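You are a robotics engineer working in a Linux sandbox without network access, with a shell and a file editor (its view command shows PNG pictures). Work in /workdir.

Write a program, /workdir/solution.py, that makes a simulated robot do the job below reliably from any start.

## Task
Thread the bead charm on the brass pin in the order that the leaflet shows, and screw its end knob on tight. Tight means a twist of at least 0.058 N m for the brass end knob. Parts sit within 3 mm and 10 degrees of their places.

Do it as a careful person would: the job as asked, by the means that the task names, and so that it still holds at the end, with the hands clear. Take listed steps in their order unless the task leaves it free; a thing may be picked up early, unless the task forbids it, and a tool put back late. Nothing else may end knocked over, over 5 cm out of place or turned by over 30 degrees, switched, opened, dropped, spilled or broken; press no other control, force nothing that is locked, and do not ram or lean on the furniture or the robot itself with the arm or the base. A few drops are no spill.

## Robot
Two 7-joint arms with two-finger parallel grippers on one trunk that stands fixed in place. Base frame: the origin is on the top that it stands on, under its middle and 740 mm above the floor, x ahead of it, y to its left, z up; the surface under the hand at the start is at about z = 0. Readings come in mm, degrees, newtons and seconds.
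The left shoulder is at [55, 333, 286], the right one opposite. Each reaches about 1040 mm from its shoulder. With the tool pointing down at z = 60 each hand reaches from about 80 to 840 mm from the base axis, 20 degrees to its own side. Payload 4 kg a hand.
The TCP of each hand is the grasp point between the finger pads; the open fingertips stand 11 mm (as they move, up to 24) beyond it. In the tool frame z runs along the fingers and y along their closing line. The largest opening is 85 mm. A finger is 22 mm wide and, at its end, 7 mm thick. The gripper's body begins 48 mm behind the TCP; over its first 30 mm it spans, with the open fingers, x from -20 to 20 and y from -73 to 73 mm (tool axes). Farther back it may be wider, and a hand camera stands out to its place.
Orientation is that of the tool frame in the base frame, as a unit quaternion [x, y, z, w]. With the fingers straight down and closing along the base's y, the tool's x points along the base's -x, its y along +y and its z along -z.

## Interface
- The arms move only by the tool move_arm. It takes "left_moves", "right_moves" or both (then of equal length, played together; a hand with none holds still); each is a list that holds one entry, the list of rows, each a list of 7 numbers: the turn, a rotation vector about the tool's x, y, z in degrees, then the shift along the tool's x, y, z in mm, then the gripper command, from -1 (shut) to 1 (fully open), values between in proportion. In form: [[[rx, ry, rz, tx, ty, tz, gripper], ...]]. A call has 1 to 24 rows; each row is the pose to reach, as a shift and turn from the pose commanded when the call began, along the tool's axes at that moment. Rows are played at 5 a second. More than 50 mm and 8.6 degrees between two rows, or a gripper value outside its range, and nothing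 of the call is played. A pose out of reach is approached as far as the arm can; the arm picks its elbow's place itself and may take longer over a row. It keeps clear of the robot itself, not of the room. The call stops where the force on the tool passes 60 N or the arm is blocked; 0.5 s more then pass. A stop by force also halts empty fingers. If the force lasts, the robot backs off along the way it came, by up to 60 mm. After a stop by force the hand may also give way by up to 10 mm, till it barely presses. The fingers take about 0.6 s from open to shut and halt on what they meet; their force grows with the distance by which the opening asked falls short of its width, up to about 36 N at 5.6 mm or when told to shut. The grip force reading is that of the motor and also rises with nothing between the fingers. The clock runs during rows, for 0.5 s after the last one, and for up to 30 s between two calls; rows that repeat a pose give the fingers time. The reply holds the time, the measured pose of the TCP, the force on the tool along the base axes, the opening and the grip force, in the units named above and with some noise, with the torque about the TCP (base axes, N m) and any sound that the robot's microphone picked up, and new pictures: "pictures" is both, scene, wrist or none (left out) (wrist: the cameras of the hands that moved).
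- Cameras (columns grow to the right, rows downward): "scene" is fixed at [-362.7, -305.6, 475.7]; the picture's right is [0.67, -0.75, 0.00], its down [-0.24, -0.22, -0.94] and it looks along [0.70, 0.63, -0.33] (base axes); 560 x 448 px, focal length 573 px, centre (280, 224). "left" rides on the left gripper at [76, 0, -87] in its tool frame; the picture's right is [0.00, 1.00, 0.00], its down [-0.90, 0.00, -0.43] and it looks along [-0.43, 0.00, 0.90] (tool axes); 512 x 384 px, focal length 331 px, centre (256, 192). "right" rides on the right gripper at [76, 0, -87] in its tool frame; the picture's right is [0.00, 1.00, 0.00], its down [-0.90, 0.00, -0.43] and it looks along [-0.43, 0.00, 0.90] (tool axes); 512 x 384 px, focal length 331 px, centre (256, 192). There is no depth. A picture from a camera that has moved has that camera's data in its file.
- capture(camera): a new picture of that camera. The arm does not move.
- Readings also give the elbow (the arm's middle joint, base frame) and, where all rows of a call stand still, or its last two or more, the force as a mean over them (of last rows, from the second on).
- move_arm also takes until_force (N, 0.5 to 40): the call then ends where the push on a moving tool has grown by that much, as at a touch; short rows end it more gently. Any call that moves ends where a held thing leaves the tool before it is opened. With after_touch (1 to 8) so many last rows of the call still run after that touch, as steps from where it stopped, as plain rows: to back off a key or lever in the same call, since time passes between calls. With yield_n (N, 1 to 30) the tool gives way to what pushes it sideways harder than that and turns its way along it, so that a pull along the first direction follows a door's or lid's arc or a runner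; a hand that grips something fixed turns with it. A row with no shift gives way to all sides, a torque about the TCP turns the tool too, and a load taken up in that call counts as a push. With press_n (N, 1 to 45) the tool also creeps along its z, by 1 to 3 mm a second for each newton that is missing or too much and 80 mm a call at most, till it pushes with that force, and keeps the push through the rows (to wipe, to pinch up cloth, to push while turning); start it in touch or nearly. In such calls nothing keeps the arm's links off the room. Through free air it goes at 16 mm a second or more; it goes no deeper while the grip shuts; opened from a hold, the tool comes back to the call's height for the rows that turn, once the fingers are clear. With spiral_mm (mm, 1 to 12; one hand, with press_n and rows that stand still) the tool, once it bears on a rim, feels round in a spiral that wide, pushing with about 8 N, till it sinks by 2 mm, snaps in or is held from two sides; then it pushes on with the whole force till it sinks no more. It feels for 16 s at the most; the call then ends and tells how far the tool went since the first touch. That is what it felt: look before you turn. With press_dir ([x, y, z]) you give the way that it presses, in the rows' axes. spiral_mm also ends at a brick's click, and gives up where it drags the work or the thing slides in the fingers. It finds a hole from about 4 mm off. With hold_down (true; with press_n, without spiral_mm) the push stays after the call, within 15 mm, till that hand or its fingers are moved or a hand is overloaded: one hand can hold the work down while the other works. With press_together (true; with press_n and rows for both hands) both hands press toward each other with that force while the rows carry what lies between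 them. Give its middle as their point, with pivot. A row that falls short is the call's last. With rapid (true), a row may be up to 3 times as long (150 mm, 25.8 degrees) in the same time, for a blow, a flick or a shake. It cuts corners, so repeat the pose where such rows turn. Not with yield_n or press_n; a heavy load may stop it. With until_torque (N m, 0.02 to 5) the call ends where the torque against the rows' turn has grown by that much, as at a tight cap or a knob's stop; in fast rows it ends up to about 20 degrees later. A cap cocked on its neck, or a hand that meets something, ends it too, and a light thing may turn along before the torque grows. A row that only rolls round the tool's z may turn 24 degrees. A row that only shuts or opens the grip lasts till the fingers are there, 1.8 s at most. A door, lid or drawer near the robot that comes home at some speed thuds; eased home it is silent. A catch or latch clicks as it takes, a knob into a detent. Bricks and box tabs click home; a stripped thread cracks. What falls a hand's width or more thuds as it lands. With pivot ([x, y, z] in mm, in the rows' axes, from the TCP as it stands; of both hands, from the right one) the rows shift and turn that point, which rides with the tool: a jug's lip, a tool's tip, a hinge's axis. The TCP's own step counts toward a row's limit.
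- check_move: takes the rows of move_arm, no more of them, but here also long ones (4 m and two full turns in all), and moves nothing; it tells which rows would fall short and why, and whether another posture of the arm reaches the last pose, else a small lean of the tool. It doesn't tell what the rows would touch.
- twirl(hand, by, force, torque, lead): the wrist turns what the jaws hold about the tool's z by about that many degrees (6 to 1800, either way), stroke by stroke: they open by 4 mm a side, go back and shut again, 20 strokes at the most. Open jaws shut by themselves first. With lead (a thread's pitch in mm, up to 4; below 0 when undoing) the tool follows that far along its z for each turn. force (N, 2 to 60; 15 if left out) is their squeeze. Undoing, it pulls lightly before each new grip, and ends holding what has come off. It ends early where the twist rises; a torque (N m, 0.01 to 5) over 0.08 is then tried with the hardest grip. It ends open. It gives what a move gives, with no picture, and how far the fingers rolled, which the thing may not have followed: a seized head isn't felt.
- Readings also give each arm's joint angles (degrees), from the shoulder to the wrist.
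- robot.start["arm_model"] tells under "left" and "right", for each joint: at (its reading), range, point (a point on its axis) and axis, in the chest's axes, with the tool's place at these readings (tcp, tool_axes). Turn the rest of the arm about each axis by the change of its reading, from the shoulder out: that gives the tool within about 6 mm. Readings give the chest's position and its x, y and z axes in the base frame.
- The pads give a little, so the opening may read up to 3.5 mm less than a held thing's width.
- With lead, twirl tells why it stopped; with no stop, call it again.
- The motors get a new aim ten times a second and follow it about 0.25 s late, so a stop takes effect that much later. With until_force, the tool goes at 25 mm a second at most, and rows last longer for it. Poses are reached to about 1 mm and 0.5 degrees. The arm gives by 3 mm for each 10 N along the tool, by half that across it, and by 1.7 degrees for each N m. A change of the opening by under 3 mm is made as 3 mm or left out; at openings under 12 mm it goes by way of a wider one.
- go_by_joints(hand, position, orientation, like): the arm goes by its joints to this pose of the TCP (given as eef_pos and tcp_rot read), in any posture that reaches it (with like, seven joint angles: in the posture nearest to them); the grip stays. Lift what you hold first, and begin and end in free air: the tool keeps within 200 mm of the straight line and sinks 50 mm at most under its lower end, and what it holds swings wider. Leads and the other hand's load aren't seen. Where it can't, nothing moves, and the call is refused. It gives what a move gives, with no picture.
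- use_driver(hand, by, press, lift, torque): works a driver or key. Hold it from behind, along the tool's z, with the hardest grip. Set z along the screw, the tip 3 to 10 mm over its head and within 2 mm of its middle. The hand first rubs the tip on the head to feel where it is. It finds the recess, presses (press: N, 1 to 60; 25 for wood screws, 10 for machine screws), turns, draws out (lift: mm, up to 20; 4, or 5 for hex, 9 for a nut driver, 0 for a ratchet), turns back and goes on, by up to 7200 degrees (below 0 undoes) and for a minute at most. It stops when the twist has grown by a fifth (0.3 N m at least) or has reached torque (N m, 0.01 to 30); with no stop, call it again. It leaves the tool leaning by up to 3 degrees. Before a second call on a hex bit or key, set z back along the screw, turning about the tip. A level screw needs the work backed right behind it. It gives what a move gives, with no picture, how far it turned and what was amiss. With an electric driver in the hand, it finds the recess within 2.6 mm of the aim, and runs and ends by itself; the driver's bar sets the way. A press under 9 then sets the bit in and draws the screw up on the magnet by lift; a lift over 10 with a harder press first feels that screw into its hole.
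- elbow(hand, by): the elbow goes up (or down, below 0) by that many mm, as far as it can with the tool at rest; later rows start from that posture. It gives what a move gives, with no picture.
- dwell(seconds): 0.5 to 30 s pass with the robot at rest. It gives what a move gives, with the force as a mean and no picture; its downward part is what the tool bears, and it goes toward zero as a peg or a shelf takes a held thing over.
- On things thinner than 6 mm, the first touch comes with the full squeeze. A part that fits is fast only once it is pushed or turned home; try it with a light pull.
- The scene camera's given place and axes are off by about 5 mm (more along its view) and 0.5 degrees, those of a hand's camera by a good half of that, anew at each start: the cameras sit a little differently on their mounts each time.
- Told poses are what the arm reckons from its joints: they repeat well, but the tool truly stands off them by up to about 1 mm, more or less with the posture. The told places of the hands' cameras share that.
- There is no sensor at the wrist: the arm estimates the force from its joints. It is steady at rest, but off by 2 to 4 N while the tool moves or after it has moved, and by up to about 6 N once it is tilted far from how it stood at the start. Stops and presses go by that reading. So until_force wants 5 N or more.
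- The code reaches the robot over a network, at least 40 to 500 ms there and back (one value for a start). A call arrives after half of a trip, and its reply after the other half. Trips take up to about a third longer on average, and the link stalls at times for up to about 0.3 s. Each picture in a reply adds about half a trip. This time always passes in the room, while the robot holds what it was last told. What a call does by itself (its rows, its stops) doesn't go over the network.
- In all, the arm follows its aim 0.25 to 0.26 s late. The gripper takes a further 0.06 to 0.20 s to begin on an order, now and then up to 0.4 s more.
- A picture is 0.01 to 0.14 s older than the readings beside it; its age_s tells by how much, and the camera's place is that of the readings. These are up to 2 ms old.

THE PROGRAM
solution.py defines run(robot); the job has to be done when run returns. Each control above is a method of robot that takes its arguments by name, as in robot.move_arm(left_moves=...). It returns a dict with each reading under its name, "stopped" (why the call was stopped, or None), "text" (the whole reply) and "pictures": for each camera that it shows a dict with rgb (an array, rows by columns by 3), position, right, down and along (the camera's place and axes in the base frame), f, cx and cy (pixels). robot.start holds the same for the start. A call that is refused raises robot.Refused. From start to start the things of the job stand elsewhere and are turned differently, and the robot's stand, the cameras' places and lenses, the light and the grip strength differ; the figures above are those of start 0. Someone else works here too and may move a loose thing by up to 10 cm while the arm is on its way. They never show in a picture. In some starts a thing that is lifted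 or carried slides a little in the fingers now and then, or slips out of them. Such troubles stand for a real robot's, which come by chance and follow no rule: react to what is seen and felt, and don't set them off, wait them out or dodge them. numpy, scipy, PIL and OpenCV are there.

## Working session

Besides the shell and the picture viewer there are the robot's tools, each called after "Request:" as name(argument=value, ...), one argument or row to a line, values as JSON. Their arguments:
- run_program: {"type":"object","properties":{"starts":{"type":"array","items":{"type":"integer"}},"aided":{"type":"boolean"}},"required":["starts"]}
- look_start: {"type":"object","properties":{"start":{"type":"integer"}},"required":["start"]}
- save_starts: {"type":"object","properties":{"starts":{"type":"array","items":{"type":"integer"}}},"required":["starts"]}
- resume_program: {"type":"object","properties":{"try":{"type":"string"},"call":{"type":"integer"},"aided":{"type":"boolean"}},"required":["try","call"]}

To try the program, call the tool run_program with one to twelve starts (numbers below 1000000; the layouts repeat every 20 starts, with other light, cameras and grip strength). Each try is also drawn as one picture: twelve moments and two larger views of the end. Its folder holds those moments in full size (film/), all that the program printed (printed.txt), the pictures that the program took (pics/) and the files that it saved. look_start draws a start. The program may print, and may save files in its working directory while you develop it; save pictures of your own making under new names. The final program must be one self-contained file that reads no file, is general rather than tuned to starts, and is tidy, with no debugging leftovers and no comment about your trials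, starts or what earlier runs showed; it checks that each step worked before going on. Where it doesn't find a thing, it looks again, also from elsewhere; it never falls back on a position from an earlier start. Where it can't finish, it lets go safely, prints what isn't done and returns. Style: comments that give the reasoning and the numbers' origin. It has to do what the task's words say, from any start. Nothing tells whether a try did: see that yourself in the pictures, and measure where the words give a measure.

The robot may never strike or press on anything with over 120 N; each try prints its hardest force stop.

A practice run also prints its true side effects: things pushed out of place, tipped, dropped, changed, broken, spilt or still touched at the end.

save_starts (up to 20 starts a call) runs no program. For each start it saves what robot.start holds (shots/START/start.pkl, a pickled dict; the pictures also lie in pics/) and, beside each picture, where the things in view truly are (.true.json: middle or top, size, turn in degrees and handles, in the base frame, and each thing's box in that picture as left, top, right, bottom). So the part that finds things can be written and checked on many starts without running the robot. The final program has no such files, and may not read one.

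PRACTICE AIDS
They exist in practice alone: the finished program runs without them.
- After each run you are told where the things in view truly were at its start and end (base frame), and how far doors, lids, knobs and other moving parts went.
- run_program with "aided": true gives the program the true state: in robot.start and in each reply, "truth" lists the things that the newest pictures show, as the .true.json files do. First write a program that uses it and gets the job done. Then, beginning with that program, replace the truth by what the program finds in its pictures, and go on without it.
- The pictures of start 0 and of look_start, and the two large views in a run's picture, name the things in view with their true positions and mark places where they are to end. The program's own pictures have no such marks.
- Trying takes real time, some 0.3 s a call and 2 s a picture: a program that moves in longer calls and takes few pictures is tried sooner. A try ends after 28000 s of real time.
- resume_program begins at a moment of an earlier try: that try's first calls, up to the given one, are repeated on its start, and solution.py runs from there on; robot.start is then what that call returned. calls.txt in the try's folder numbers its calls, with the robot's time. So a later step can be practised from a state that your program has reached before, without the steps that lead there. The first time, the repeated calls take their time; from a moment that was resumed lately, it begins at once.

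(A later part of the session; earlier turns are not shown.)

```bash
cd /workdir && cat src/c_bench.py src/e_plan.py
```

```text
# ----------------------------------------------------------------------------- what is in the way

# Heights over the bench, as measured from pictures of the kit.
PIN_TOP, COLLAR_TOP = 163.0, 29.0   # the pin's tip; the collar on which the beads stand
CHARM_TOP = 173.0       # the top of the knob when it is screwed home
BOARD_TOP = 11.0        # a bead board; its pegs stand 5 mm higher
PLATE_TOP, BLOCK_TOP = 7.5, 25.0    # the pin holder's two steps
LEAFLET_RUN = 0.73      # the leaflet leans back by this much for each mm of height
FINGERTIP = 24.3        # how far the nearly shut fingertips stand beyond the TCP
MAST = np.linspace([0, 0, 100], [-200, 0, 660], 12)     # points on the robot's own mast
TRAVEL = 225.0          # a TCP height at which fingers and load pass over the pin


def hand_boxes(opening):
    """The hand as boxes (low corner, high corner) in the tool frame, for y >= 0; the other
    half is its mirror image. From the data sheet and from photographs of the hand; all but
    the fingers are 4 to 6 mm larger than life, as a margin."""
    g = opening / 2
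    return np.array([
        [[-11, g, -14], [11, g + 7.5, FINGERTIP]],      # pad
        [[-9, g, -14], [9, g + 13, 18]],                # the pad's carrier
        [[-19, g - 2, -40], [19, g + 42, -9]],          # lower links
        [[-25, 0, -105], [25, 74, -36]],                # palm and upper links
        [[-44, 0, -190], [44, 44, -95]],                # body
        [[-63, 0, -125], [-30, 20, -78]],               # connector
        [[40, 0, -128], [104, 21, -78]],                # camera
        [[30, 0, -176], [86, 54, -128]],                # the wrist's own sensor housing
        [[-52, 0, -310], [52, 52, -190]],               # wrist
    ], float)


def beside(outline, points):
    """How far points lie outside a rectangle's sides, seen from above; negative inside."""
    sides = np.diff(outline[:3], axis=0)
    along = np.abs((points[..., :2] - outline.mean(0)) @ unit(sides).T)
    return (along - np.linalg.norm(sides, axis=1) / 2).max(-1)


def hand_corners(poses, opening):
    """The corners of the hand's boxes in these poses; the first 32 are those of the fingers."""
    corners = np.array([lattice(*zip(low, high)).reshape(-1, 3) * [1, side, 1]
                        for low, high in hand_boxes(opening) for side in (-1, 1)]).reshape(-1, 3)
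    return poses[:, None, :3] + corners @ orientation(poses[:, 3], poses[:, 4]).transpose(0, 2, 1)


class Bench:
    """The room round the job: the wall on the left, the leaflet ahead, and what stands between."""

    def __init__(self, arms):
        self.arms = arms
        self.pin = None                     # x, y
        self.wall = self.leaflet = None     # the wall's y; x and slant of the leaflet's foot
        self.boards, self.pegs = [], np.zeros((0, 2))   # outlines; x, y
        self.foreign = []                   # outlines of boards that carry another kit
        self.parts = {}                     # loose parts by name
        self.mistakes = []                  # sightings that led nowhere
        self.stack = COLLAR_TOP             # top of what is on the pin

    def set_boards(self, rectangles):
        """A bead board is 104 by 160 mm, with six pegs at 52 mm from each other. A board far off
        to the side is another kit's, and stays on the map when it is out of view."""
        own, foreign, self.pegs = [], [], np.zeros((0, 2))
        for middle, sides, turn in rectangles:
            if sides[0] > sides[1]:
                sides, turn = sides[::-1], turn + 90
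            far = abs(middle[1] - self.pin[1]) > 290
            if not far and np.abs(np.subtract(sides, (104, 160))).max() < 14:
                sides = (104, 160)
                for size in ((52, 104), (52, 0)):
                    self.pegs = np.r_[self.pegs, cv2.boxPoints((middle, size, turn))]
            (foreign if far else own).append(cv2.boxPoints((middle, sides, turn)))
        self.foreign = foreign or self.foreign
        self.boards = own + self.foreign

    def forget(self, part):
        """Strike a part off the map. A faint sighting is disproved by that, and a clear one by
        the second time, since the first time the part may just have been moved."""
        del self.parts[part.kind.name]
        self.mistakes += [part] * (1 if part.score > CLEAR else 2)

    def is_disproved(self, part):
        return sum(p.kind is part.kind and np.linalg.norm(p.centre - part.centre) < 10
                   for p in self.mistakes) > 1

    def leaflet_x(self, y, z):
        return self.leaflet[0] + self.leaflet[1] * (y - self.pin[1]) + LEAFLET_RUN * z

    def solids(self):
        """The boards and the holder's two steps, as (outline, top)."""
        steps = [(cv2.boxPoints((tuple(self.pin), sides, 0)), top)
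                 for sides, top in (((48, 67), BLOCK_TOP), ((48, 97), PLATE_TOP))]
        return steps + [(board, BOARD_TOP) for board in self.boards]

    def support(self, spot):
        """Height of the surface on which a part with its centre at this place stands."""
        return max([top for outline, top in self.solids() if beside(outline, spot) < 1.5], default=0.0)

    def settle(self, view, part):
        """Move a part along the line of sight, down to the first surface that would carry it."""
        for z in (BLOCK_TOP, BOARD_TOP, PLATE_TOP, 0.0):
            centre = view.level(part.centre, z + rest_height(part.kind, part.axis))
            if self.support(centre) >= z:
                return part._replace(centre=centre)

    def may_lie(self, view, spot, margin):
        """Whether what shows at this spot may be a loose part, and is not on the leaflet, on
        the wall, on the pin, on another kit's board or beyond the mapped part of the bench."""
        heights = np.arange(BLOCK_TOP, self.stack + 1, 2.0)
        return (spot[0] < self.leaflet_x(spot[1], 0) + margin
                and self.pin[1] - 430 < spot[1] < self.wall + 5 + margin
                and all(np.linalg.norm(view.level(spot, z)[:2] - self.pin) > 12 for z in heights)
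                and all(beside(board, view.level(spot, z)) > 0
                        for board in self.foreign for z in (10, 70)))

    def obstacles(self, part, solids):
        """Balls (x, y, z, radius) that stand for the things round a part."""
        z = np.arange(BLOCK_TOP, PIN_TOP + 1, 4.0)
        balls = [np.c_[np.tile(self.pin, (len(z), 1)), z, np.where(z < self.stack, 13.0, 4.0)],
                 [[self.pin[0], self.pin[1] + dy, PLATE_TOP - 1, 4.0] for dy in (-41, 41)],     # screws
                 np.c_[self.pegs, np.tile([BOARD_TOP + 3.5, 2.0], (len(self.pegs), 1))],
                 # The hand comes straight down, so the room under a part is of no use to it.
                 [[*(p.centre - down * UP), p.kind.radius + 1] for p in self.parts.values()
                  for down in (0, 8) if np.linalg.norm(p.centre - part.centre) > 12]]
        for outline, top in solids:         # their top edges and their upright ones
            for a, b in zip(outline, np.roll(outline, 1, 0)):
                edge = np.linspace(a, b, int(np.linalg.norm(b - a) / 3) + 2)
                balls.append(np.c_[edge, np.tile([top, 0.0], (len(edge), 1))])
                balls.append([[*a, z, 0.0] for z in np.arange(0, top, 3)])
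        for outline in self.foreign:        # whatever stands there is taken as 90 mm high
            spots = lattice(*[np.arange(a, b, 15) for a, b in zip(outline.min(0), outline.max(0))])
            balls.append([[*xy, 70.0, 20.0] for xy in spots[beside(outline, spots) < -30]])
        balls = np.concatenate([np.reshape(b, (-1, 4)) for b in balls])
        # Only the fingers come down to low things; tall ones count within the camera's sweep.
        distance = np.linalg.norm(balls[:, :2] - part.centre[:2], axis=1)
        near = distance < np.where(balls[:, 2] > 20, 200, 80)
        # The robot's own feet: the two arms' columns, and the trunk with its plate.
        feet = [[*arm.points[0, :2], z, 58.0] for arm in self.arms.values() for z in range(0, 330, 30)]
        return np.r_[balls[near], feet, [[x, 0, z, 55.0] for x in (0, 45) for z in (30, 80)]]

    def plane_room(self, corners):
        """The least gap from the hand to the wall, the leaflet and, its fingers apart, the boards."""
        x, y, z = corners.transpose(2, 0, 1)
        gap = np.minimum(self.wall - y, (self.leaflet_x(y, z) - x) / np.hypot(1, LEAFLET_RUN))
        return np.minimum(gap.min(1), z[:, 32:].min(1) - BOARD_TOP)

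    def hand_room(self, poses, opening, part):
        """The least gap between the hand and anything else, for many poses round a part."""
        solids = [(outline, top) for outline, top in self.solids() if top > self.support(part.centre)]
        corners = hand_corners(poses, opening)
        room = self.plane_room(corners)
        for outline, top in solids:
            room = np.minimum(room, np.maximum(beside(outline, corners), corners[..., 2] - top).min(1))
        balls = self.obstacles(part, solids).astype(np.float32)
        frames = orientation(poses[:, 3], poses[:, 4])
        local = np.float32((balls[None, :, :3] - poses[:, None, :3]) @ frames)
        local[..., 1] = np.abs(local[..., 1])
        for low, high in np.float32(hand_boxes(opening)):
            out = np.maximum(low - local, local - high)
            gap = np.linalg.norm(np.maximum(out, 0), axis=2) + np.minimum(out.max(2), 0)
            room = np.minimum(room, (gap - balls[:, 3]).min(1))
        return room

    def arm_room(self, poses, points, name):
        """The least gap of an arm, its links as balls of 60 mm, to the room and the robot."""
        def chain(p, tcp, frames):
            t = np.linspace(0, 1, 5)[:, None]
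            links = [p[:, a, None] * (1 - t) + p[:, b, None] * t for a, b in ((2, 3), (3, 5), (5, 6))]
            hand = np.array([[0, 0, -20], [0, 0, -80], [50, 0, -110]]) @ frames.transpose(0, 2, 1)
            return np.concatenate(links + [tcp[:, None] + hand], 1)

        def apart(these, those):
            return np.linalg.norm(these[:, :, None] - those, axis=3).min((1, 2))

        # While one arm works, the other one is out of its way.
        other, resting = ("right", RIGHT_PARKED) if name == "left" else ("left", LEFT_ALOFT)
        tcp, frames, joints, _ = self.arms[other].forward(resting[None])
        own = chain(points, poses[:, :3], orientation(poses[:, 3], poses[:, 4]))
        # Near the mast the arm would dodge with its elbow, which could send that into the wall.
        # The elbow's foretold place is good to about 20 mm, the wrist's is exact.
        return np.minimum.reduce([apart(own, np.r_[chain(joints, tcp, frames)[0], joints[0, :2]]) - 125,
                                  apart(own, MAST) - 145,
                                  self.wall - points[:, 3, 1] - 80,
                                  self.wall - own[:, :-3, 1].max(1) - 62,
                                  self.plane_room(hand_corners(poses, 24))])

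    def free_spot(self, skip):
        """A bare place, far from everything, where the left hand can come straight down."""
        offsets = lattice(np.arange(-180.0, 200, 10), np.arange(-270.0, 150, 10)).reshape(-1, 2)
        spots = self.pin + offsets
        from_base = np.linalg.norm(spots - self.arms["left"].points[0, :2], axis=1)
        gaps = [beside(board, spots) for board in self.boards]
        gaps += [np.linalg.norm(spots - p.centre[:2], axis=1) - 12
                 for name, p in self.parts.items() if name != skip]
        gaps += [np.linalg.norm(offsets, axis=1) - 70, self.leaflet_x(spots[:, 1], 0) - 25 - spots[:, 0],
                 from_base - 240, 600 - from_base, spots[:, 0] - 130]
        return spots[np.min(gaps, axis=0).argmax()]
# ----------------------------------------------------------------------------- choosing a grasp

# The left hand threads with its camera on the wall's side, so that the right hand can watch
# from the other side, between the fingers. From there it also has half a turn for the knob.
THREAD_YAW = 270.0
LOOK_GAP = 28.0         # a held part's centre over the tip, so that it does not hide the tip
PIN_IN_HAND = 58.0      # how far the pin may stand out over a held bead, short of the palm
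TILTS = np.arange(-50.0, 41, 5)     # at more, the palm or the camera comes down to the bench
HOVER = 45.0            # the last look at a part is from this far over the grasp

# offset: the part's centre in the tool frame. upright: the hand's tilt at which its bore is
# vertical. room: the hand's least gap to anything else. ready: the part can go on the pin as
# it is held; else it is to be set down elsewhere first.
Grasp = namedtuple("Grasp", "pose opening offset upright room ready")


def holding_at(point, offset, yaw, tilt):
    """The poses at which a part that is held at this offset has its centre at this point."""
    yaw, tilt = np.broadcast_arrays(yaw, tilt)
    tcp = point - (orientation(yaw, tilt) @ offset[..., None])[..., 0]
    return np.concatenate([tcp, yaw[..., None], tilt[..., None]], -1)


def raised(poses, z=TRAVEL):
    poses = np.array(poses, float)
    poses[..., 2] = np.maximum(poses[..., 2], z)
    return poses


def way(bench, start, goal):
    """Waypoints from start to goal: straight up, across, straight down. The hand turns only
    within 130 mm of the pin, where its camera swings clear of the wall and the robot."""
    start, goal = np.broadcast_arrays(start, goal)
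    inner = raised([start, goal])
    out = inner[..., :2] - bench.pin
    inner[..., :2] -= out * (1 - 130 / np.maximum(np.linalg.norm(out, axis=-1, keepdims=True), 130))
    return np.stack([start, raised(start), *inner, raised(goal), goal], -2)


def within_wrist(arm, point, yaws):
    """Of the yaws that are whole turns apart, those that the wrist's last joint allows here."""
    x, y = point[:2] - arm.points[0, :2]
    azimuth = np.degrees(np.arctan2(y, x))
    return azimuth + (yaws - azimuth) % 360 - (360 if arm.name == "right" else 0)


def first_open(arm, ways, joints):
    """The first of these ways that the arm can follow from this posture."""
    for k in range(0, len(ways), 80):
        good = arm.can_follow(ways[k:k + 80], joints)
        if good.any():
            return k + int(good.argmax())
    return None


def low_corner(offset, tilt):
    """How far the pads' lowest corner is under a held part's centre."""
    angle = np.radians(tilt)
    return ((11 - np.sign(tilt) * offset[..., 0]) * np.abs(np.sin(angle))
            + (FINGERTIP - offset[..., 2]) * np.cos(angle))


def find_grasps(bench, arm, part, ready, failed):
    """The grasps of a part for which the hand has room, or nearly, the best one first.
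    failed lists the poses that did not work on it."""
    kind, axis = part.kind, part.axis
    bearing = np.degrees(np.arctan2(axis[1], axis[0]))
    yaws = within_wrist(arm, part.centre, bearing + np.arange(0, 360, 10))
    # A part that is only to be moved may be taken anywhere across the pads' width.
    shifts = [0] if ready else np.linspace(-7, 7, 7)
    yaw, tilt, shift = lattice(yaws, TILTS, shifts).reshape(-1, 3).T
    level = orientation(yaw, 0)
    upright = tilt - np.degrees(np.arctan2(level[..., 0] @ axis, axis[2]))
    upright = (upright + 180) % 360 - 180 if kind is KNOB else (upright + 90) % 180 - 90
    skew = np.abs(level[..., 1] @ axis)
    upright = np.where(skew < 0.7, upright, tilt)       # held by its ends, it cannot be righted

    # The pads' lowest corner stays 1.7 mm over the support. The more the hand leans, the
    # nearer to that corner the part has to lie, both across the pad and along it (bite).
    below = rest_height(kind, axis) - 1.7
    sin, cos = np.sin(np.radians(tilt)), np.cos(np.radians(tilt))
    usual = np.sign(tilt) * np.minimum(11 - below / (np.abs(sin) + cos), 0.4 * np.abs(tilt))
    shift = usual if ready else shift
    bite = (below - 11 * np.abs(sin) + shift * sin) / cos
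    offset = np.c_[shift, 0 * bite, FINGERTIP - bite]
    poses = holding_at(part.centre, offset, yaw, tilt)
    opening = 2 * (kind.radius if axis[2] == 1 else max(kind.radius, kind.height / 2)) + 9

    failures = sum((np.abs((yaw - pose[3] + 90) % 180 - 90) < 25) & (np.abs(tilt - pose[4]) < 15)
                   for pose in failed if np.linalg.norm(pose[:2] - part.centre[:2]) < 25)
    repeats = sum(np.linalg.norm(poses - pose, axis=1) < 3 for pose in failed)
    cost = np.abs(tilt) / 10 + np.abs(shift - usual) / 2 + np.abs(yaw - arm.yaw) / 250
    cost += 5 * (failures + repeats)
    fits = (bite > 1.9) & (failures < 2)
    if not ready:
        # It has to be let go near a stable lie and close over the bench, or it topples:
        # upright if the hand can lean that far, and else on its side for the time being.
        rights = np.abs(upright) < 58
        stable = np.where(rights, upright, upright - 90 * np.sign(upright))
        release = np.clip(stable, -35, 35)
        fall = np.maximum(low_corner(offset, release) - kind.height / 2 - 3, 0)
        cost += 12 * ~rights + np.maximum(np.abs(stable - release) - 12, 0) / 2 + fall + 40 * skew
    elif kind is KNOB:      # the wrist can only twirl it about the tool's own axis
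        fits &= (tilt == 0) & (axis[2] == 1)
    else:                   # a bore that leans by over 50 degrees is not seen well enough
        fits &= (upright >= -5) & (upright <= 36) & (skew < 0.03) & (axis[2] > 0.64)
    room = np.full(len(poses), -9.0)
    if fits.any():
        room[fits] = bench.hand_room(poses[fits], opening, part)
    # The errors of map and arm add up to 2 or 3 mm, so each mm of room under that counts heavily.
    cost += 0.7 * np.maximum(7 - room, 0) + 4 * np.maximum(3 - room, 0)
    return [Grasp(poses[k], opening, offset[k], upright[k], room[k], ready)
            for k in np.argsort(cost) if room[k] > -2]


def first_in_reach(bench, arm, kind, grasps, start, joints):
    """The first of these grasps that the arm gets to from this pose and posture, and on from
    there to the pin if it is meant for that; None if there is none."""
    if not grasps:
        return None
    poses, _, offsets, uprights, _, ready = map(np.array, zip(*grasps[:400]))
    ways = way(bench, start, poses)
    if ready[0]:
        low = np.append(bench.pin, max(PIN_TOP - PIN_IN_HAND, bench.stack + kind.height / 2))
        at_pin = holding_at(low, offsets, THREAD_YAW, uprights)
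        ways = np.concatenate([ways, way(bench, poses, at_pin)], 1)
        if kind is KNOB:
            ways = np.concatenate([ways, at_pin[:, None] - [0, 0, 0, 180, 0]], 1)
    k = first_open(arm, ways, joints)
    return None if k is None else grasps[k]


def choose_release(bench, arm, part, grasp):
    """The pose at which to set a held part down on a free spot: upright, or else on its side,
    with its top to where the hand has most room to lean over and right it the next time."""
    spot = np.append(bench.free_spot(part.kind.name), 0)
    yaw, tilt = lattice(within_wrist(arm, spot, np.arange(0.0, 360, 10)), TILTS).reshape(-1, 2).T
    axes = orientation(yaw, tilt) @ (part.axis @ orientation(*grasp.pose[3:]))
    # The part hangs 0.7 mm over the bench, or as much more as the pads' lowest corner needs.
    rest = np.array([rest_height(part.kind, axis) for axis in axes])
    fall = np.maximum(low_corner(grasp.offset, tilt) - rest, 0) + 0.7
    poses = holding_at(spot + (rest + fall)[:, None] * UP, grasp.offset, yaw, tilt)
    room = bench.hand_room(poses, grasp.opening, part._replace(centre=spot))
    along = np.clip(axes @ np.c_[UP, unit(np.array([2.0, 1, 0]))], -1, 1)
    lean, bearing = np.degrees(np.arccos(along if part.kind is KNOB else np.abs(along))).T
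    # The knob's foot rights it from up to 32 degrees; a fall of 1 mm unsettles it about as much as 4.
    cost = np.where(lean < 26, lean, 60 + np.abs(lean - 90) + bearing / 8) + 4 * fall
    cost += np.maximum(10 - room, 0) + np.abs(yaw - arm.pose[3]) / 100
    poses = poses[[k for k in np.argsort(cost) if room[k] > 0.5]]
    k = first_open(arm, way(bench, arm.pose, poses), arm.joints)
    return None if k is None else poses[k]
```

```bash
cd /workdir && cat src/d_sight.py
```

```text
# ----------------------------------------------------------------------------- the parts
# A colour is (log brightness, log red/green, log blue/green), each against the grey bench in
# the same picture, which takes out the camera's exposure and cast. Sizes and colours are
# those of the kit's parts as the hand cameras measure them.

Kind = namedtuple("Kind", "name radius height shape colour")
BEADS = [
    Kind("turquoise bead", 9.0, 16, "round", (-0.40, -0.88, 0.02)),
    Kind("china bead", 8.0, 20, "barrel", (0.15, 0.02, 0.0)),
    Kind("agate bead", 11.5, 21, "round", (-0.77, 1.10, -0.09)),
    Kind("walnut bead", 10.5, 18, "cut", (-0.78, 0.29, -0.22)),
    Kind("jade bead", 10.5, 19, "round", (-0.53, -0.57, -0.60)),
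    Kind("amber bead", 10.0, 18, "cut", (-0.27, 0.25, -1.15)),
    Kind("obsidian bead", 8.5, 15, "round", (-1.29, 0.03, 0.02)),
    Kind("quartz bead", 8.0, 20, "barrel", (0.10, 0.38, 0.12)),
    Kind("glass bead", 10.5, 19, "round", (-0.54, -0.36, 0.78)),
    Kind("amethyst bead", 9.0, 16, "round", (-0.40, 0.43, 0.70)),
]
KNOB = Kind("end knob", 8.0, 17, "knob", (-0.57, 0.23, -0.83))
WOOD, HOLDER = (0.20, 0.12, -0.22), (-0.62, 0.26, -0.17)

# A part as seen: axis is its bore (on the knob it points to the dome).
# An outline that lies on clear edges scores 0.6 to 0.8, and a dark bore adds up to 0.3.
Part = namedtuple("Part", "kind centre axis score")
FAINT, CLEAR = 0.42, 0.62


def ring(n):
    a = np.linspace(0, 2 * np.pi, n, endpoint=False)
    return np.c_[np.cos(a), np.sin(a)]


def across(axes):
    """Two unit vectors at right angles to each axis and to each other."""
    first = unit(np.cross(axes, np.where(np.abs(axes[..., :1]) < 0.8, [1.0, 0, 0], [0, 1.0, 0])))
    return np.stack([first, np.cross(axes, first)], -2)


def surface(kind, axes):
    """Points on a part's surface, from its centre, for each of these axes."""
    h = np.array([-1, -0.85, -0.7, -0.28, 0, 0.28, 0.4, 0.7, 0.85, 0.95, 1])
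    r = {"round": np.sqrt(np.abs(1 - (h * kind.height / 2 / kind.radius) ** 2)),
         "barrel": 1 - 0.33 * h ** 2,
         "cut": np.interp(np.abs(h), [0.28, 1], [0.98, 0.46]),
         # A chamfered foot, a fluted band and a dome.
         "knob": np.interp(h, [-1, -0.7, 0.4, 0.7, 0.85, 0.95, 1],
                           [0.64, 0.98, 0.99, 0.82, 0.62, 0.38, 0.1])}
    rings = (ring(20) @ across(axes))[:, None] * (kind.radius * r[kind.shape])[:, None, None]
    middles = axes[:, None, None] * (h * kind.height / 2)[:, None, None]
    return (middles + rings).reshape(len(axes), -1, 3)


def rest_height(kind, axis):
    """How high a part's centre is over the surface that it lies on."""
    return -surface(kind, axis[None])[0, :, 2].min()


def mismatch(colours, colour):
    """Distance from a known colour, in units of its spread: shade changes the brightness by
    about 0.3, and the tint by a fifth of itself."""
    spread = 0.06 + 0.22 * np.hypot(*colour[1:])
    return np.linalg.norm((colours - np.float32(colour)) / np.float32([0.3, spread, spread]), axis=-1)


def contrast(a, b):
    """Difference of two colours; tint counts for more than brightness, as shadows lack it."""
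    return np.linalg.norm((a - b) * np.float32([1, 1.5, 1.5]), axis=-1)


# ----------------------------------------------------------------------------- pictures

def sample(image, pixels):
    """The image at these (column, row) places, interpolated; any shape of array."""
    flat = pixels.reshape(-1, 2).astype(np.float32)
    padded = np.pad(flat, ((0, -len(flat) % 1024), (0, 0))).reshape(-1, 1024, 2)
    values = cv2.remap(image, padded, None, cv2.INTER_LINEAR, borderMode=cv2.BORDER_REPLICATE)
    channels = image.shape[2:]
    return values.reshape(-1, *channels)[:len(flat)].reshape(*pixels.shape[:-1], *channels)


def lattice(*ranges):
    return np.stack(np.meshgrid(*ranges, indexing="ij"), -1)


class View:
    """A hand camera's picture with its geometry, corrected for how the camera truly sits."""

    def __init__(self, picture, arm):
        self.tcp, self.frame = arm.tcp, arm.frame
        self.eye = np.array(picture["position"], float) + arm.frame @ arm.camera_shift
        self.axes = np.array([picture["right"], picture["down"], picture["along"]], float).T
        self.f, self.middle = picture["f"], np.array([picture["cx"], picture["cy"]]) - 0.5
        rgb = np.log(cv2.GaussianBlur(picture["rgb"].astype(np.float32), (0, 0), 0.6) + 8)
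        colours = np.stack([rgb.mean(2), rgb[..., 0] - rgb[..., 1], rgb[..., 2] - rgb[..., 1]], -1)
        self.clear = np.ones(rgb.shape[:2], np.float32)     # 0 where the own fingers are
        for low, high in hand_boxes(arm.width)[:3]:
            for side in (-1, 1):
                corners = lattice(*zip(low, high)).reshape(-1, 3) * [1, side, 1]
                hull = cv2.convexHull(np.int32(self.pixel(arm.tcp + corners @ arm.frame.T)))
                cv2.fillConvexPoly(self.clear, hull, 0.0)
        # Bench, wall and paper are all grey; wood differs by over 0.3 between red and blue.
        grey = (self.clear > 0) & (np.abs(colours[..., 1] - colours[..., 2] - 0.05) < 0.2)
        self.colours = colours - np.median(colours[grey] if grey.any() else colours[0], axis=0)
        self.turn(arm.camera_turn)

    def turn(self, by):
        """Turn the camera about the TCP, which leaves the fingers where they are in the picture."""
        turn = Rotation.from_rotvec(self.frame @ by).as_matrix()
        self.eye, self.axes = self.tcp + turn @ (self.eye - self.tcp), turn @ self.axes

    def pixel(self, points):
        local = (points - self.eye) @ self.axes
        return self.middle + self.f * local[..., :2] / np.maximum(local[..., 2:], 1.0)

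    def rays(self, pixels):
        return unit(np.c_[(pixels - self.middle) / self.f, np.ones(len(pixels))] @ self.axes.T)

    def level(self, point, z):
        """Where the line of sight through a point is at height z."""
        return self.eye + (point - self.eye) * (z - self.eye[2]) / (point[2] - self.eye[2])

    def look(self, points):
        """The colours at these points, and whether each is in view."""
        pixels = self.pixel(points)
        inside = ((pixels > 1) & (pixels < 2 * self.middle - 1)).all(-1)
        return sample(self.colours, pixels), inside & (sample(self.clear, pixels) > 0.5)


def camera_shift(view):
    """Where the camera truly sits, against its told place, in the tool frame. Its mount is off
    by some millimetres, but the open fingers are in each picture: shift the camera till their
    edges fall where the picture has them."""
    # Edges of one finger in the tool frame, y from the pad's face: from, to, the lighter side.
    edges = np.array([[(-10.8, 0, 5), (-10.8, 0, -18), (0, -1, 0)],
                      [(-5, 0, 10.85), (6, 0, 10.85), (0, -1, 0)],
                      [(11, 1.45, 5), (11, 1.45, -23), (0, 1, 0)],
                      [(11, 2.5, -26.5), (11, 6.3, -26.5), (0, 0, 1)],
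                      [(11, 6.65, 2), (11, 6.65, -23), (0, -1, 0)]])
    edges[:, :2, 1] += 42.6
    edges = np.r_[edges, edges * [1, -1, 1]] @ view.frame.T
    points = view.tcp + np.linspace(edges[:, 0], edges[:, 1], 10)
    pixels = view.pixel(points)
    normal = unit(pixels[-1] - pixels[0])[:, ::-1] * [1, -1]
    normal *= np.sign(((view.pixel(points[0] + edges[:, 2]) - pixels[0]) * normal).sum(1))[:, None]
    light, offset = np.ascontiguousarray(view.colours[..., 0]), np.zeros(3)
    for step, n, width in ((1, 9, 2), (0.4, 3, 1), (0.15, 3, 1), (0.05, 3, 1)):
        tries = offset + step * lattice(*[np.arange(-n, n + 1)] * 3).reshape(-1, 3)
        pixels = view.pixel(points - (tries @ view.frame.T)[:, None, None])
        rise = sample(light, pixels + width * normal) - sample(light, pixels - width * normal)
        score = np.tanh(rise / 0.7).mean((1, 2))
        offset = tries[score.argmax()]
    return offset if score.max() > 0.35 else None


def camera_turn(views, sightings):
    """How the camera is turned on its mount, in radians about the tool's axes: a turn puts
    a part at different places when the hand looks at it from different sides."""
    rows, gaps = [np.eye(3) * 120], [np.zeros(3)]       # 0.5 degrees weigh as much as 1 mm
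    for (a, seen_a), (b, seen_b) in combinations(zip(views, sightings), 2):
        for name in seen_a.keys() & seen_b.keys():
            moves = []
            for view, centre in ((a, seen_a[name].centre), (b, seen_b[name].centre)):
                move, sight = np.cross(view.frame.T, centre - view.tcp), centre - view.eye
                moves.append((move - move[:, 2:] * sight / sight[2]).T)
            gap = seen_b[name].centre - seen_a[name].centre
            if np.linalg.norm(gap) < 10:
                rows.append(moves[0] - moves[1])
                gaps.append(gap)
    return np.linalg.lstsq(np.concatenate(rows), np.concatenate(gaps), rcond=None)[0]


def meet(first, a, second, b):
    """The point that two views see in the directions of a and b."""
    rays = unit(np.array([a - first.eye, b - second.eye]))
    reach = np.linalg.lstsq(np.c_[rays[0], -rays[1]], second.eye - first.eye, rcond=None)[0]
    return (first.eye + reach[0] * rays[0] + second.eye + reach[1] * rays[1]) / 2


def hole_marks(view, kind, centre, axes):
    """For each axis, pixels in the bore and on the flat end round it, and whether they show.
    The bore is 4 to 5 mm wide and begins 1 mm down its countersink; the knob's is in its foot."""
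    facing = axes @ unit(view.eye - centre)
    sign = -np.ones(len(axes)) if kind is KNOB else np.sign(facing)
    hole, rim = (view.pixel(centre + (sign[:, None] * axes)[:, None] * (kind.height / 2 - depth)
                            + r * ring(8) @ across(axes)) for depth, r in ((1, 1.4), (0, 4.2)))
    return hole, rim, sign * facing > 0.35


def fluting(view, centres, axes):
    """How well the knob's band shows its flutes: there the light changes round it, not along it."""
    normals = (ring(36) @ across(axes))[:, None]
    centres, axes = centres[:, None, None], axes[:, None, None]
    points = centres + KNOB.radius * normals + axes * np.arange(-5, 3.0)[:, None, None]
    around, along = (np.abs(view.look(points + d)[0] - view.look(points - d)[0])[..., 0]
                     for d in (0.5 * np.cross(axes, normals), 0.5 * axes))
    shown = (normals * unit(view.eye - centres)).sum(-1) > 0.35
    return (shown * (around - along) / (around + along + 0.05)).mean((1, 2))


def fit_each(view, kind, centre, axes, reach, marks):
    """Shift a part's outline by up to reach mm (one figure, or one for sideways and one for up
    and down) till it lies on the picture's edges. Returns a centre and a score for each axis.
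    With marks, the bore and the knob's flutes count too."""
    sight, distance = unit(centre - view.eye), np.linalg.norm(centre - view.eye)
    plane, per_pixel, ways = across(sight), distance / view.f, ring(40)
    # The outline of a convex body from its extent in each direction, in the plane through it.
    points = surface(kind, axes)
    extent = ((points @ plane.T * (distance / (distance + points @ sight))[..., None]) @ ways.T).max(1)
    radii = extent[:, None, :] / np.maximum(ways @ ways.T, 0.01)
    outline, normals = radii.min(2)[..., None] * ways @ plane, ways[radii.argmin(2)] @ plane
    inner, outer = (view.pixel(centre + outline + s * per_pixel * normals) for s in (-1.2, 1.2))
    hole, rim, shown = hole_marks(view, kind, centre, axes)
    shifts = np.zeros((len(axes), 1, 2))
    for step, counts in ((1, np.ceil(np.ones(2) * reach / per_pixel)), (0.25, (3, 3))):
        tries = shifts + step * lattice(*[np.arange(-n, n + 1) for n in counts]).reshape(-1, 1, 1, 2)
        edge = contrast(sample(view.colours, tries + inner), sample(view.colours, tries + outer))
        score = (edge / (edge + 0.3)).mean(2)
        if marks:
            # A glint must not pass for a light rim, so the rim counts by its second darkest pixel.
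            dark = (np.sort(sample(view.colours, tries + rim)[..., 0], 2)[..., 1]
                    - sample(view.colours, tries + hole)[..., 0].mean(2))
            # The knob has a hole at one end only, so there a missing one counts against this axis.
            score += 0.3 * (np.tanh(dark / 0.7) - 0.3 * (kind is KNOB)) * shown
        shifts = tries[score.argmax(0), range(len(axes))]
    centres = view.eye + distance * view.rays(view.pixel(centre) + shifts[:, 0])
    return centres, score.max(0) + (fluting(view, centres, axes) if marks and kind is KNOB else 0)


def fit(view, kind, centre, axis, reach, marks=False):
    centres, scores = fit_each(view, kind, centre, axis[None], reach, marks)
    return Part(kind, centres[0], axis, float(scores[0]))


def colour_of(view, part):
    """A part's colour, from a ring between its bore and its outline."""
    spots = np.concatenate([ring(12) * part.kind.radius * r for r in (0.5, 0.7)])
    return np.median(view.look(part.centre + spots @ across(unit(part.centre - view.eye)))[0], axis=0)


def judged(view, part):
    """The part with its score lowered for a colour that is unlike its kind's."""
    unlike = mismatch(colour_of(view, part), part.kind.colour)
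    return part._replace(score=part.score - 0.04 * unlike ** 2)


def lie_of(kind, looks):
    """A part with the axis that best fits all these close looks, each (view, rough centre)."""
    def best_of(axes):
        fits = [fit_each(view, kind, centre, axes, 1.5, True) for view, centre in looks]
        scores = np.mean([score for _, score in fits], axis=0)
        k = scores.argmax()
        return Part(kind, fits[-1][0][k], axes[k], float(scores[k]))

    def cones(tilts, step):
        return np.concatenate([np.c_[ring(n) * np.sin(t), np.full(n, np.cos(t))]
                               for t in np.radians(tilts) for n in [1 + int(360 / step * np.sin(t))]])

    if kind is KNOB:        # fallen over, it comes to rest on its band or on its dome
        best = best_of(cones([90, 153, 167, 180], 5))
    else:                   # a bead may rest at any angle: steps of 12 degrees, then of 3
        best = best_of(cones(range(6, 91, 12), 12))
        steps = 0.05 * lattice(range(-3, 4), range(-3, 4)).reshape(-1, 2)
        best = best_of(unit(best.axis + steps @ across(best.axis)))
        best = best._replace(axis=np.copysign(1, best.axis[2]) * best.axis)     # its ends are alike
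    # Less than 14 degrees of tilt is within the flat end, where it would settle upright.
    standing = best_of(UP[None])
    return standing if best.axis[2] > 0.97 or best.score < standing.score + 0.02 else best


# ----------------------------------------------------------------------------- the bench from above

# The bench is mapped at 1 mm a cell, as far as the left arm reaches: x down the rows, y across.
MAP = lattice(np.arange(0.0, 720), np.arange(-280.0, 800))


def from_above(view, z):
    return view.look(np.dstack([MAP, np.full(MAP.shape[:2], float(z))]))


def share(views, z, colour, within):
    """For each cell of the map, the share of the views that see this colour there."""
    maps = [from_above(view, z) for view in views]
    votes = sum(seen * (mismatch(colours, colour) < within) for colours, seen in maps)
    return np.float32(votes / np.maximum(sum(seen for _, seen in maps), 1))


def find_holder(views):
    """The middle of the pin's holder: a dark brown patch of 48 by 97 mm with none round it."""
    brown = share(views, 15, HOLDER, 2.0)
    inner, outer = cv2.blur(brown, (93, 48)), cv2.blur(brown, (113, 68))
    score = 2 * inner - outer * (113 * 68) / (93 * 48)
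    return MAP[np.unravel_index(score.argmax(), score.shape)] if score.max() > 0.55 else None


def find_boards(views):
    """The light wooden boards, as (middle, sides, turn) of their rectangles."""
    wood = np.uint8(share(views, BOARD_TOP, WOOD, 1.3) >= 0.5)
    wood = cv2.morphologyEx(wood, cv2.MORPH_OPEN, np.ones((5, 5), np.uint8))
    wood = cv2.morphologyEx(wood, cv2.MORPH_CLOSE, np.ones((9, 9), np.uint8))
    outlines = cv2.findContours(wood, cv2.RETR_EXTERNAL, cv2.CHAIN_APPROX_SIMPLE)[0]
    return [cv2.minAreaRect(np.float32(MAP[o[:, 0, 1], o[:, 0, 0]]))
            for o in outlines if cv2.contourArea(o) > 6000]


def find_wall(views, pin):
    """The y of the bench's left edge, which shows as a dark seam under the wall."""
    ys = pin[1] + np.arange(120.0, 420)
    points = lattice(pin[0] + np.arange(-140.0, 160, 4), ys, [0.0])[:, :, 0]
    seam, count = np.zeros(len(ys)), np.zeros(len(ys))
    for view in views:
        (left, a), (here, b), (right, c) = (view.look(points + [0, dy, 0]) for dy in (12, 0, -12))
        dip = np.clip(np.minimum(left, right)[..., 0] - here[..., 0], -0.15, 0.15)
        seam, count = seam + (dip * (a & b & c)).sum(0), count + (a & b & c).sum(0)
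    seam /= np.maximum(count, 30)
    return ys[seam.argmax()] if seam.max() > 0.04 else None


def find_leaflet(views, pin):
    """The leaflet's foot, as its x abreast of the pin and its slant: the straight line ahead
    at which the bench gives way to lighter, untinted paper."""
    xs, slants = pin[0] + np.arange(90.0, 320), np.arange(-0.15, 0.151, 0.01)
    x, slant, y = np.moveaxis(lattice(xs, slants, np.arange(-150.0, 90, 5)), -1, 0)
    points = np.stack([x + slant * y, pin[1] + y, 0 * x], -1)
    rise, count = 0, 0
    for view in views:
        (bench, a), (paper, b) = view.look(points - [3, 0, 0]), view.look(points + [3, 0, 0])
        untinted = np.hypot(paper[..., 1], paper[..., 2]) < 0.12
        step = np.clip(paper[..., 0] - bench[..., 0], 0, 0.5) * untinted
        rise, count = rise + (step * (a & b)).sum(2), count + (a & b).sum(2)
    rise = rise / np.maximum(count, 20)
    # The lines printed on the leaflet make such steps too, so take the first strong one.
    first = np.argmax(rise.max(1) > 0.7 * rise.max())
    k, s = np.unravel_index(rise[first:first + 5].argmax(), (5, len(slants)))
    return (xs[first + k], slants[s]) if rise.max() > 0.15 else None


def best_order(colours):
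    """The string of beads that best matches these colours, one for each mm from the pin's collar
    up, and its mean distance from them. The cheapest order for each set is built up bead by bead."""
    costs = [[kind.height * float(contrast(colours[top + 4:top + kind.height - 4].mean(0), kind.colour))
              for top in range(len(colours) - kind.height + 1)] for kind in BEADS]
    strings, whole = {frozenset(): (0.0, 0, ())}, []
    while strings:
        longer = {}
        for used, (cost, top, order) in strings.items():
            if abs(top + KNOB.height - len(colours)) <= 3:
                whole.append((cost / top, order))
            for kind, own in zip(BEADS, costs):
                if kind not in used and top < len(own):
                    new = (cost + own[top], top + kind.height, order + (kind,))
                    longer[used | {kind}] = min(new, longer.get(used | {kind}, new))
        strings = longer
    note('cost', min(whole)[0], sorted(whole)[1][0])  #DEBUG
    return min(whole)


def read_leaflet(view, bench):
    """The beads from the eye upward, as the leaflet's bottom panel draws the finished charm."""
    # The page up to 110 mm from its foot, at 2 cells to the mm.
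    cells = lattice(np.arange(-10, 110, 0.5), bench.pin[1] + np.arange(-250, 260, 0.5))
    up, y = np.moveaxis(cells, -1, 0)
    z = up / np.hypot(1, LEAFLET_RUN)
    page, seen = view.look(np.stack([bench.leaflet_x(y, z), y, z], -1))
    paper = cv2.dilate(cv2.blur(page[..., 0], (5, 5)), np.ones((1, 41), np.uint8))
    dark = cv2.GaussianBlur(paper, (0, 0), 3) - page[..., 0]
    # The charm is a bar of about 9 by 73 mm. Drop the panels' thin lines, bridge a white bead.
    ink = cv2.morphologyEx(np.uint8(seen & (dark > 0.55)), cv2.MORPH_OPEN, np.ones((4, 4), np.uint8))
    ink -= cv2.morphologyEx(ink, cv2.MORPH_OPEN, np.ones((1, 36), np.uint8))
    bars = cv2.morphologyEx(ink, cv2.MORPH_CLOSE, np.ones((31, 5), np.uint8))
    for bar in cv2.findContours(bars, cv2.RETR_EXTERNAL, cv2.CHAIN_APPROX_NONE)[0]:
        left, foot, width, height = cv2.boundingRect(bar)
        whole_view = foot > 6 and seen[foot - 6:foot + height + 6, left:left + width].all()
        if not (120 < height < 165 and 12 < width < 36 and whole_view):
            continue
        slant = np.polyfit(*np.nonzero(bars[foot:foot + height, left:left + width]), 1)

        def spine(rows):
            return np.c_[left + np.polyval(slant, rows), foot + rows]

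        # Blur fades the bar's ends, so follow it outward for as long as some ink shows.
        ends = [rows[np.argmin([*(sample(dark, spine(rows[:-1])) > 0.35), False])]
                for rows in (-np.arange(10), height - 1 + np.arange(10))]
        # The charm runs from its eye, at z = 8, to the knob's top; beads begin at the collar.
        line = spine(np.interp(np.arange(COLLAR_TOP, CHARM_TOP) + 0.5, [8, CHARM_TOP], ends))
        margin = np.median(np.r_[sample(page, line + [24, 0]), sample(page, line - [24, 0])], axis=0)
        # The paper is 0.4 lighter than the bench, and print has 0.7 of the real tint.
        cost, order = best_order((sample(page, line) - margin + [0.4, 0, 0]) / [1, 0.7, 0.7])
        if cost < 0.45:     # less than any two kinds of bead differ by; else this is not the charm
            return order
    return None


def find_parts(view, bench):
    """The loose parts in a view, by name."""
    colours, seen = from_above(view, 10)
    # A part differs from its surroundings on all sides (but two: it may touch its like).
    disc = cv2.getStructuringElement(cv2.MORPH_ELLIPSE, (13, 13)).astype(np.float32)
    inside, around = cv2.filter2D(colours, -1, disc / disc.sum()), cv2.blur(colours, (4, 4))
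    blob = np.sort([contrast(inside, np.roll(around, shift, (0, 1)))
                    for shift in np.int32(np.round(15 * ring(12)))], axis=0)[2]
    blob *= cv2.erode(np.uint8(seen), np.ones((17, 17), np.uint8))
    peaks = (blob > 0.1) & (blob == cv2.dilate(blob, np.ones((9, 9), np.uint8)))
    found = {}
    for xy, colour in zip(MAP[peaks], inside[peaks]):
        starts = [bench.settle(view, Part(kind, np.append(xy, 10.0), UP, 0)) for kind in BEADS + [KNOB]
                  if mismatch(colour, kind.colour) < 3.5]
        fits = [judged(view, fit(view, p.kind, p.centre, UP, 4, p.kind is not KNOB))
                for p in starts if bench.may_lie(view, p.centre, 5)]
        for best in sorted(fits, key=lambda p: -p.score)[:1]:
            rival = found[best.kind.name].score if best.kind.name in found else FAINT
            believable = not bench.is_disproved(best) and bench.may_lie(view, best.centre, -2)
            if best.score > rival and believable:
                found[best.kind.name] = bench.settle(view, best)
    return found


def find_tip(view, guess):
    """The pin's tip, within 8 mm of the guess: where a thin, upright, yellowish stripe ends."""
    sight = unit(guess - view.eye)
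    side = unit(np.cross(UP, sight))
    up = np.cross(sight, side)
    offsets = lattice(np.arange(-18, 10, 0.25), np.arange(-8, 8.1, 0.25))
    points = guess + offsets @ np.array([up, side])
    here, left, right = (view.look(points + d * side)[0] for d in (0, -3.8, 3.8))
    stripe = np.minimum(np.minimum(contrast(here, left), contrast(here, right)), 0.9)
    stripe *= np.clip(-here[..., 2] / 0.25, 0, 1)
    # The pin is 3.8 mm wide: average over 3 mm across, and over 8 mm below and 2 mm above.
    stripe = cv2.blur(stripe, (13, 1))
    sums = np.cumsum(stripe, axis=0)
    score = (sums[32:-8] - sums[:-40]) / 32 - (sums[40:] - sums[32:-8]) / 8
    # Things behind the pin make stripes too. The errors of map and camera add up to about
    # 3.5 mm, so a stripe that ends farther than that from the guess has to be clearer.
    score -= 0.08 * np.maximum(np.linalg.norm(offsets[32:-8], axis=2) - 3.5, 0)
    row, column = np.unravel_index(score.argmax(), score.shape)
    if score[row, column] < 0.25:
        return None
    # The stripe ends at the far rim of the tip's flat, which is 1.3 mm from its middle.
    return points[row + 32, column] - up * 1.3 * abs(sight[2])
```

```bash
cd /workdir && sed -n 1,280p src/f_job.py
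```

```text
# ----------------------------------------------------------------------------- the job

PITCH = 0.7             # the knob's thread (M4)
FEWEST_TURNS = 4.5      # it takes about six turns, give or take one for where its thread begins
STROKE = 176.0          # the turn of one stroke, within what the wrist's last joint allows
# The twists that end the running down and the tightening. The task asks for 0.058 N m, and
# the pads hold the knob up to about 0.12 N m.
SNUG, TIGHT = 0.07, 0.09

# Looks from above: x and y from the pin, yaw, tilt. At a tilt of -25 the camera looks straight
# down. The first three cover the job's place and the fourth its neighbourhood on the right; the
# others are for a part that has strayed.
LOOKS = [(60, 0, 270, -25), (60, 0, 180, -25), (60, 0, 90, -25), (60, -170, 90, -25),
         (-40, -150, 180, 0), (20, 60, 180, 5), (110, -60, 180, -40), (40, 110, 270, -25)]
LOOK_HEIGHT = 330.0


class Job:
    def __init__(self, robot):
        self.robot = robot
        self.left, self.right = Arm(self, "left"), Arm(self, "right")
        self.bench = Bench({"left": self.left, "right": self.right})
        self.order, self.done = None, []    # the kinds to put on the pin; those that are on it
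        self.held = None                    # arm, part and grasp while a part is in a hand
        self.right_at = None                # "park", "watch", or None when it is elsewhere
        self.tip = None                     # the pin's tip as last seen
        self.overviews = []                 # the views of the last search
        self.skews = [0.0]                  # by how much the two hand cameras have differed on it
        # While the knob is on the pin: the TCP that set it on, its turn since, and how it was held.
        self.seat, self.turned, self.knob_hold = None, 0.0, None

    def call(self, name, **arguments):
        try:
            reply = getattr(self.robot, name)(**arguments)
        except self.robot.Refused as refusal:
            raise Retry(f"{name} was refused: {refusal}") from None
        trace(self, name, arguments, reply)  #DEBUG
        if "left_eef_pos" in reply:
            self.left.read(reply)
            self.right.read(reply)
        return reply

    # ------------------------------------------------------------------------- getting about

    def travel(self, arm, goal, **options):
        arm.go(*way(self.bench, arm.pose, np.array(goal, float))[1:], **options)

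    def go_home(self, arm, *postures):
        """Take an arm to other postures. First it is drawn in, the upper arm nearly upright and
        leaning away from the wall; only then are its twist (the third joint) and the hand turned."""
        azimuth = 20 if arm is self.left else 45

        def drawn_in(twist, roll):
            lean = -10 if arm is self.left and arm.joints[2] < -azimuth else 10
            elbow = 107 - lean * np.cos(np.radians(twist))      # with the wrist's 73, straight down
            return np.array([twist + azimuth, lean, twist, elbow, 0, 73, roll])

        if arm is self.right and self.right_at:
            self.place_right("park")
            self.right_at, first = None, RIGHT_TURNING
        else:
            if self.bench.pin is not None and arm.tcp[2] < TRAVEL + 30:
                arm.go(*way(self.bench, arm.pose, arm.pose)[1:3])
            first = drawn_in(np.clip(arm.joints[2], -135, 135), arm.joints[6])
        arm.swing(first, drawn_in(-10, postures[0][6]), *postures)

    def place_right(self, place):
        """The right hand parks out of the left one's way, or watches the pin from 190 mm."""
        right, last = self.right, self.right_at
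        if last is None:
            self.go_home(right, RIGHT_TURNING, RIGHT_PARKED)
            self.right_at = last = "park"
        if place != last:
            eye = np.append(self.bench.pin + [10, -190], 240)
            watch = holding_at(eye, np.array([76, 0, -87.0]), -78.0, -80.0)
            park = np.array([*right.forward(RIGHT_PARKED[None])[0][0], -100, -80])
            # It goes out and in by a point from which it passes over whatever stands on the bench,
            # and opens wide, so that its fingers do not hide the pin.
            self.right_at = "between"
            right.go(watch + [20, -70, 70, 0, 0], watch if place == "watch" else park, opening=85)
            self.right_at = place

    def left_to_work(self):
        """The right hand parked, and the left one down from aloft if it has been there."""
        self.place_right("park")
        if self.left.tcp[2] > 500:
            self.go_home(self.left, HOMES["left"][0])

    # ------------------------------------------------------------------------- looking

    def look_from(self, look):
        """A view from above by the left hand, or None where it cannot get there."""
        pose = np.array([*(self.bench.pin + look[:2]), LOOK_HEIGHT, *look[2:]])
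        left = self.left

        def gets_there(start, joints):
            return left.can_follow(way(self.bench, start, pose)[None], joints)[0]

        if self.bench.leaflet and not gets_there(left.pose, left.joints):
            if not gets_there(left.pose_in(LEFT_LOOKING), LEFT_LOOKING):
                return None
            self.go_home(left, LEFT_LOOKING)
        self.travel(left, pose, opening=85)
        return left.view()

    def look_round(self, looks):
        return [view for view in map(self.look_from, looks) if view]

    def calibrate(self):
        """Learn how each hand camera sits on its mount, while the fingers are still wide open."""
        for arm in (self.left, self.right):
            shift = camera_shift(View(self.robot.start["pictures"][arm.name], arm))
            shift = camera_shift(arm.view()) if shift is None else shift
            arm.camera_shift = np.zeros(3) if shift is None else shift

    def survey(self):
        """Find the pin, the room round it and the parts, and read the leaflet."""
        bench, left = Bench(self.bench.arms), self.left
        self.bench, left.camera_turn = bench, np.zeros(3)
        self.place_right("park")
        # The holder is sought ahead of the left shoulder, then nearer, farther and more to the right.
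        first = np.array([340, 230, LOOK_HEIGHT, 180, -25.0])
        self.go_home(left, LEFT_LOOKING)
        for dx, dy in ((0, 0), (-90, 0), (90, 0), (0, -200)):
            left.go(first + [dx, dy, 0, 0, 0])
            bench.pin = find_holder([left.view()])
            if bench.pin is not None:
                break
        else:
            raise Retry("the pin's holder is not to be seen")

        views = [self.look_from(look) for look in LOOKS[:3]]
        for look in LOOKS[3:] + [None]:
            wall, leaflet = find_wall(views, bench.pin), find_leaflet(views, bench.pin)
            if wall and leaflet:
                break
            if look is None:
                raise Retry("the wall or the leaflet is not to be seen")
            views.append(self.look_from(look))
        bench.wall, bench.leaflet = wall, leaflet
        if len(views) == 3:
            views += self.look_round(LOOKS[3:4])

        # Map once as told, to learn how the camera is turned, and then again with that known.
        self.map_fixtures(views)
        left.camera_turn = camera_turn(views, [find_parts(view, bench) for view in views])
        for view in views:
            view.turn(left.camera_turn)
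        self.map_fixtures(views)
        bench.leaflet = find_leaflet(views, bench.pin) or leaflet
        self.take_note(views)
        self.tip = np.append(bench.pin, PIN_TOP)
        note("survey", bench.pin, bench.wall, bench.leaflet, np.degrees(left.camera_turn), len(bench.boards), len(bench.foreign), bench.parts.values())  #DEBUG

        # The order counts once two views agree on it; closer looks follow if need be.
        readings = [read_leaflet(view, bench) for view in views]
        foot = bench.leaflet[0] - bench.pin[0]
        for dy in (50, -40, 110, -120, None):
            agreed = [order for order in readings if order and readings.count(order) > 1]
            if agreed:
                self.order = [*max(agreed, key=agreed.count), KNOB]
                return
            if dy is not None:
                readings += [read_leaflet(v, bench) for v in self.look_round([(foot - 110, dy, 180, -40)])]
        raise Retry("the leaflet cannot be read")

    def map_fixtures(self, views):
        """The holder's patch of colour gives the pin's place to about 3 mm, and its tip to 1 mm."""
        bench, holder = self.bench, find_holder(views)
        guess = np.append(bench.pin if holder is None else holder, PIN_TOP)
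        tips = [(view, find_tip(view, guess)) for view in views[:3]]
        places = [view.level(tip, PIN_TOP) for view, tip in tips if tip is not None]
        bench.pin = np.median([guess, *places], axis=0)[:2]
        bench.set_boards(find_boards(views))

    def take_note(self, views):
        """Enter the loose parts that these views show. A clear sighting overrules an older
        entry, since things may be moved; a faint one only overrules a fainter one."""
        parts = self.bench.parts
        sightings = [part for view in views for part in find_parts(view, self.bench).values()]
        for name, part in {p.kind.name: p for p in sorted(sightings, key=lambda p: p.score)}.items():
            known = parts.get(name)
            moved = known and np.linalg.norm(known.centre - part.centre) > 7
            overrules = not known or moved and part.score > min(CLEAR, known.score)
            if overrules and part.kind not in self.done:
                parts[name] = part

    def search(self, kind):
        """Map the job's place anew, and look farther afield till the part shows clearly."""
        self.left_to_work()
        bench, self.overviews = self.bench, []
        for looks in [LOOKS[:3]] + [[look] for look in LOOKS[3:]]:
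            views = self.look_round(looks)
            self.overviews += views
            if len(self.overviews) >= 3:
                bench.set_boards(find_boards(self.overviews))
            self.take_note(views)
            if kind.name in bench.parts and bench.parts[kind.name].score > CLEAR:
                break
        note("search", [bench.parts.get(kind.name)], len(self.bench.boards), len(self.bench.foreign))  #DEBUG
        if kind.name not in bench.parts:
            bench.mistakes.clear()
            raise Lost("it is not to be seen on the bench")

    def look_closely(self, arm, part, looks):
        """The part's exact place and lie, from just over it; None if it is not there.
        looks gathers the views of it for as long as it stays where it is."""
        view, bench = arm.view(), self.bench
        looks[:] = [look for look in looks if np.linalg.norm(look[1] - part.centre) < 8]
        looks.append((view, fit(view, part.kind, part.centre, part.axis, 7).centre))
        seen = judged(view, lie_of(part.kind, looks))
        note("close", [seen], mismatch(colour_of(view, seen), part.kind.colour), len(looks))  #DEBUG
        if seen.score < FAINT + 0.08:
            looks.clear()
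            bench.forget(part)
            self.take_note([view])
            return None
        self.take_note([view])
        height = bench.support(part.centre) + rest_height(part.kind, seen.axis)
        seen = bench.parts[part.kind.name] = seen._replace(centre=view.level(seen.centre, height))
        return seen

    # ------------------------------------------------------------------------- picking up

    def choose(self, part, failed):
        """The arm, the home that it has to start from if any, and the grasp. Best is one by the
        left hand that is fit for the pin; else either hand has to move the part first. The last
        resort is a grasp that leaves no room, since the hand feels its way down anyway."""
        bench, left, right = self.bench, self.left, self.right
        at_work = left if left.tcp[2] < 500 else None if self.right_at else right
        choices = [(left, True), (left, False)]
        choices.insert(0 if at_work is right else 2, (right, False))
        tight = []

        def lists():
            for arm, ready in choices:
                grasps = find_grasps(bench, arm, part, ready, failed)
                tight.append((arm, [g for g in grasps if g.room <= 0.5 and not ready]))
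                yield arm, [g for g in grasps if g.room > 0.5]
            yield from tight

        for arm, grasps in lists():
            for home in [None] * (arm is at_work) + list(HOMES[arm.name]):
                start = (arm.pose, arm.joints) if home is None else (arm.pose_in(home), home)
                grasp = first_in_reach(bench, arm, part.kind, grasps, *start)
                if grasp:
                    return arm, home, grasp
        # Either every grasp has had its tries, and they begin anew, or this sighting is of no use.
        if failed:
            failed.clear()
        else:
            bench.forget(part)
        raise Retry("neither hand can get at it")

    def hover(self, part, failed):
        """Choose arm and grasp, get the other arm out of the way, and go just over the part."""
        arm, home, grasp = self.choose(part, failed)
        note("grasp", arm.name, home, grasp)  #DEBUG
        if arm is self.left:
            self.left_to_work()
        elif self.left.tcp[2] < 500:
            self.place_right("park")
            self.go_home(self.left, LEFT_ALOFT)
        if home is not None:
            self.go_home(arm, home)
        self.travel(arm, grasp.pose + [0, 0, HOVER, 0, 0], opening=grasp.opening)
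        return arm, grasp

    def pick(self, kind, failed):
        """Take a part from the bench. It is looked at from just over it, since it may have
        been moved, and the grasp is chosen anew until what is seen agrees with the plan."""
        bench, looks = self.bench, []
        for _ in range(6):
            if kind.name not in bench.parts:
                self.search(kind)
            part = bench.parts[kind.name]
            arm, grasp = self.hover(part, failed)
            seen = self.look_closely(arm, part, looks)
            if seen is None:
                continue
```

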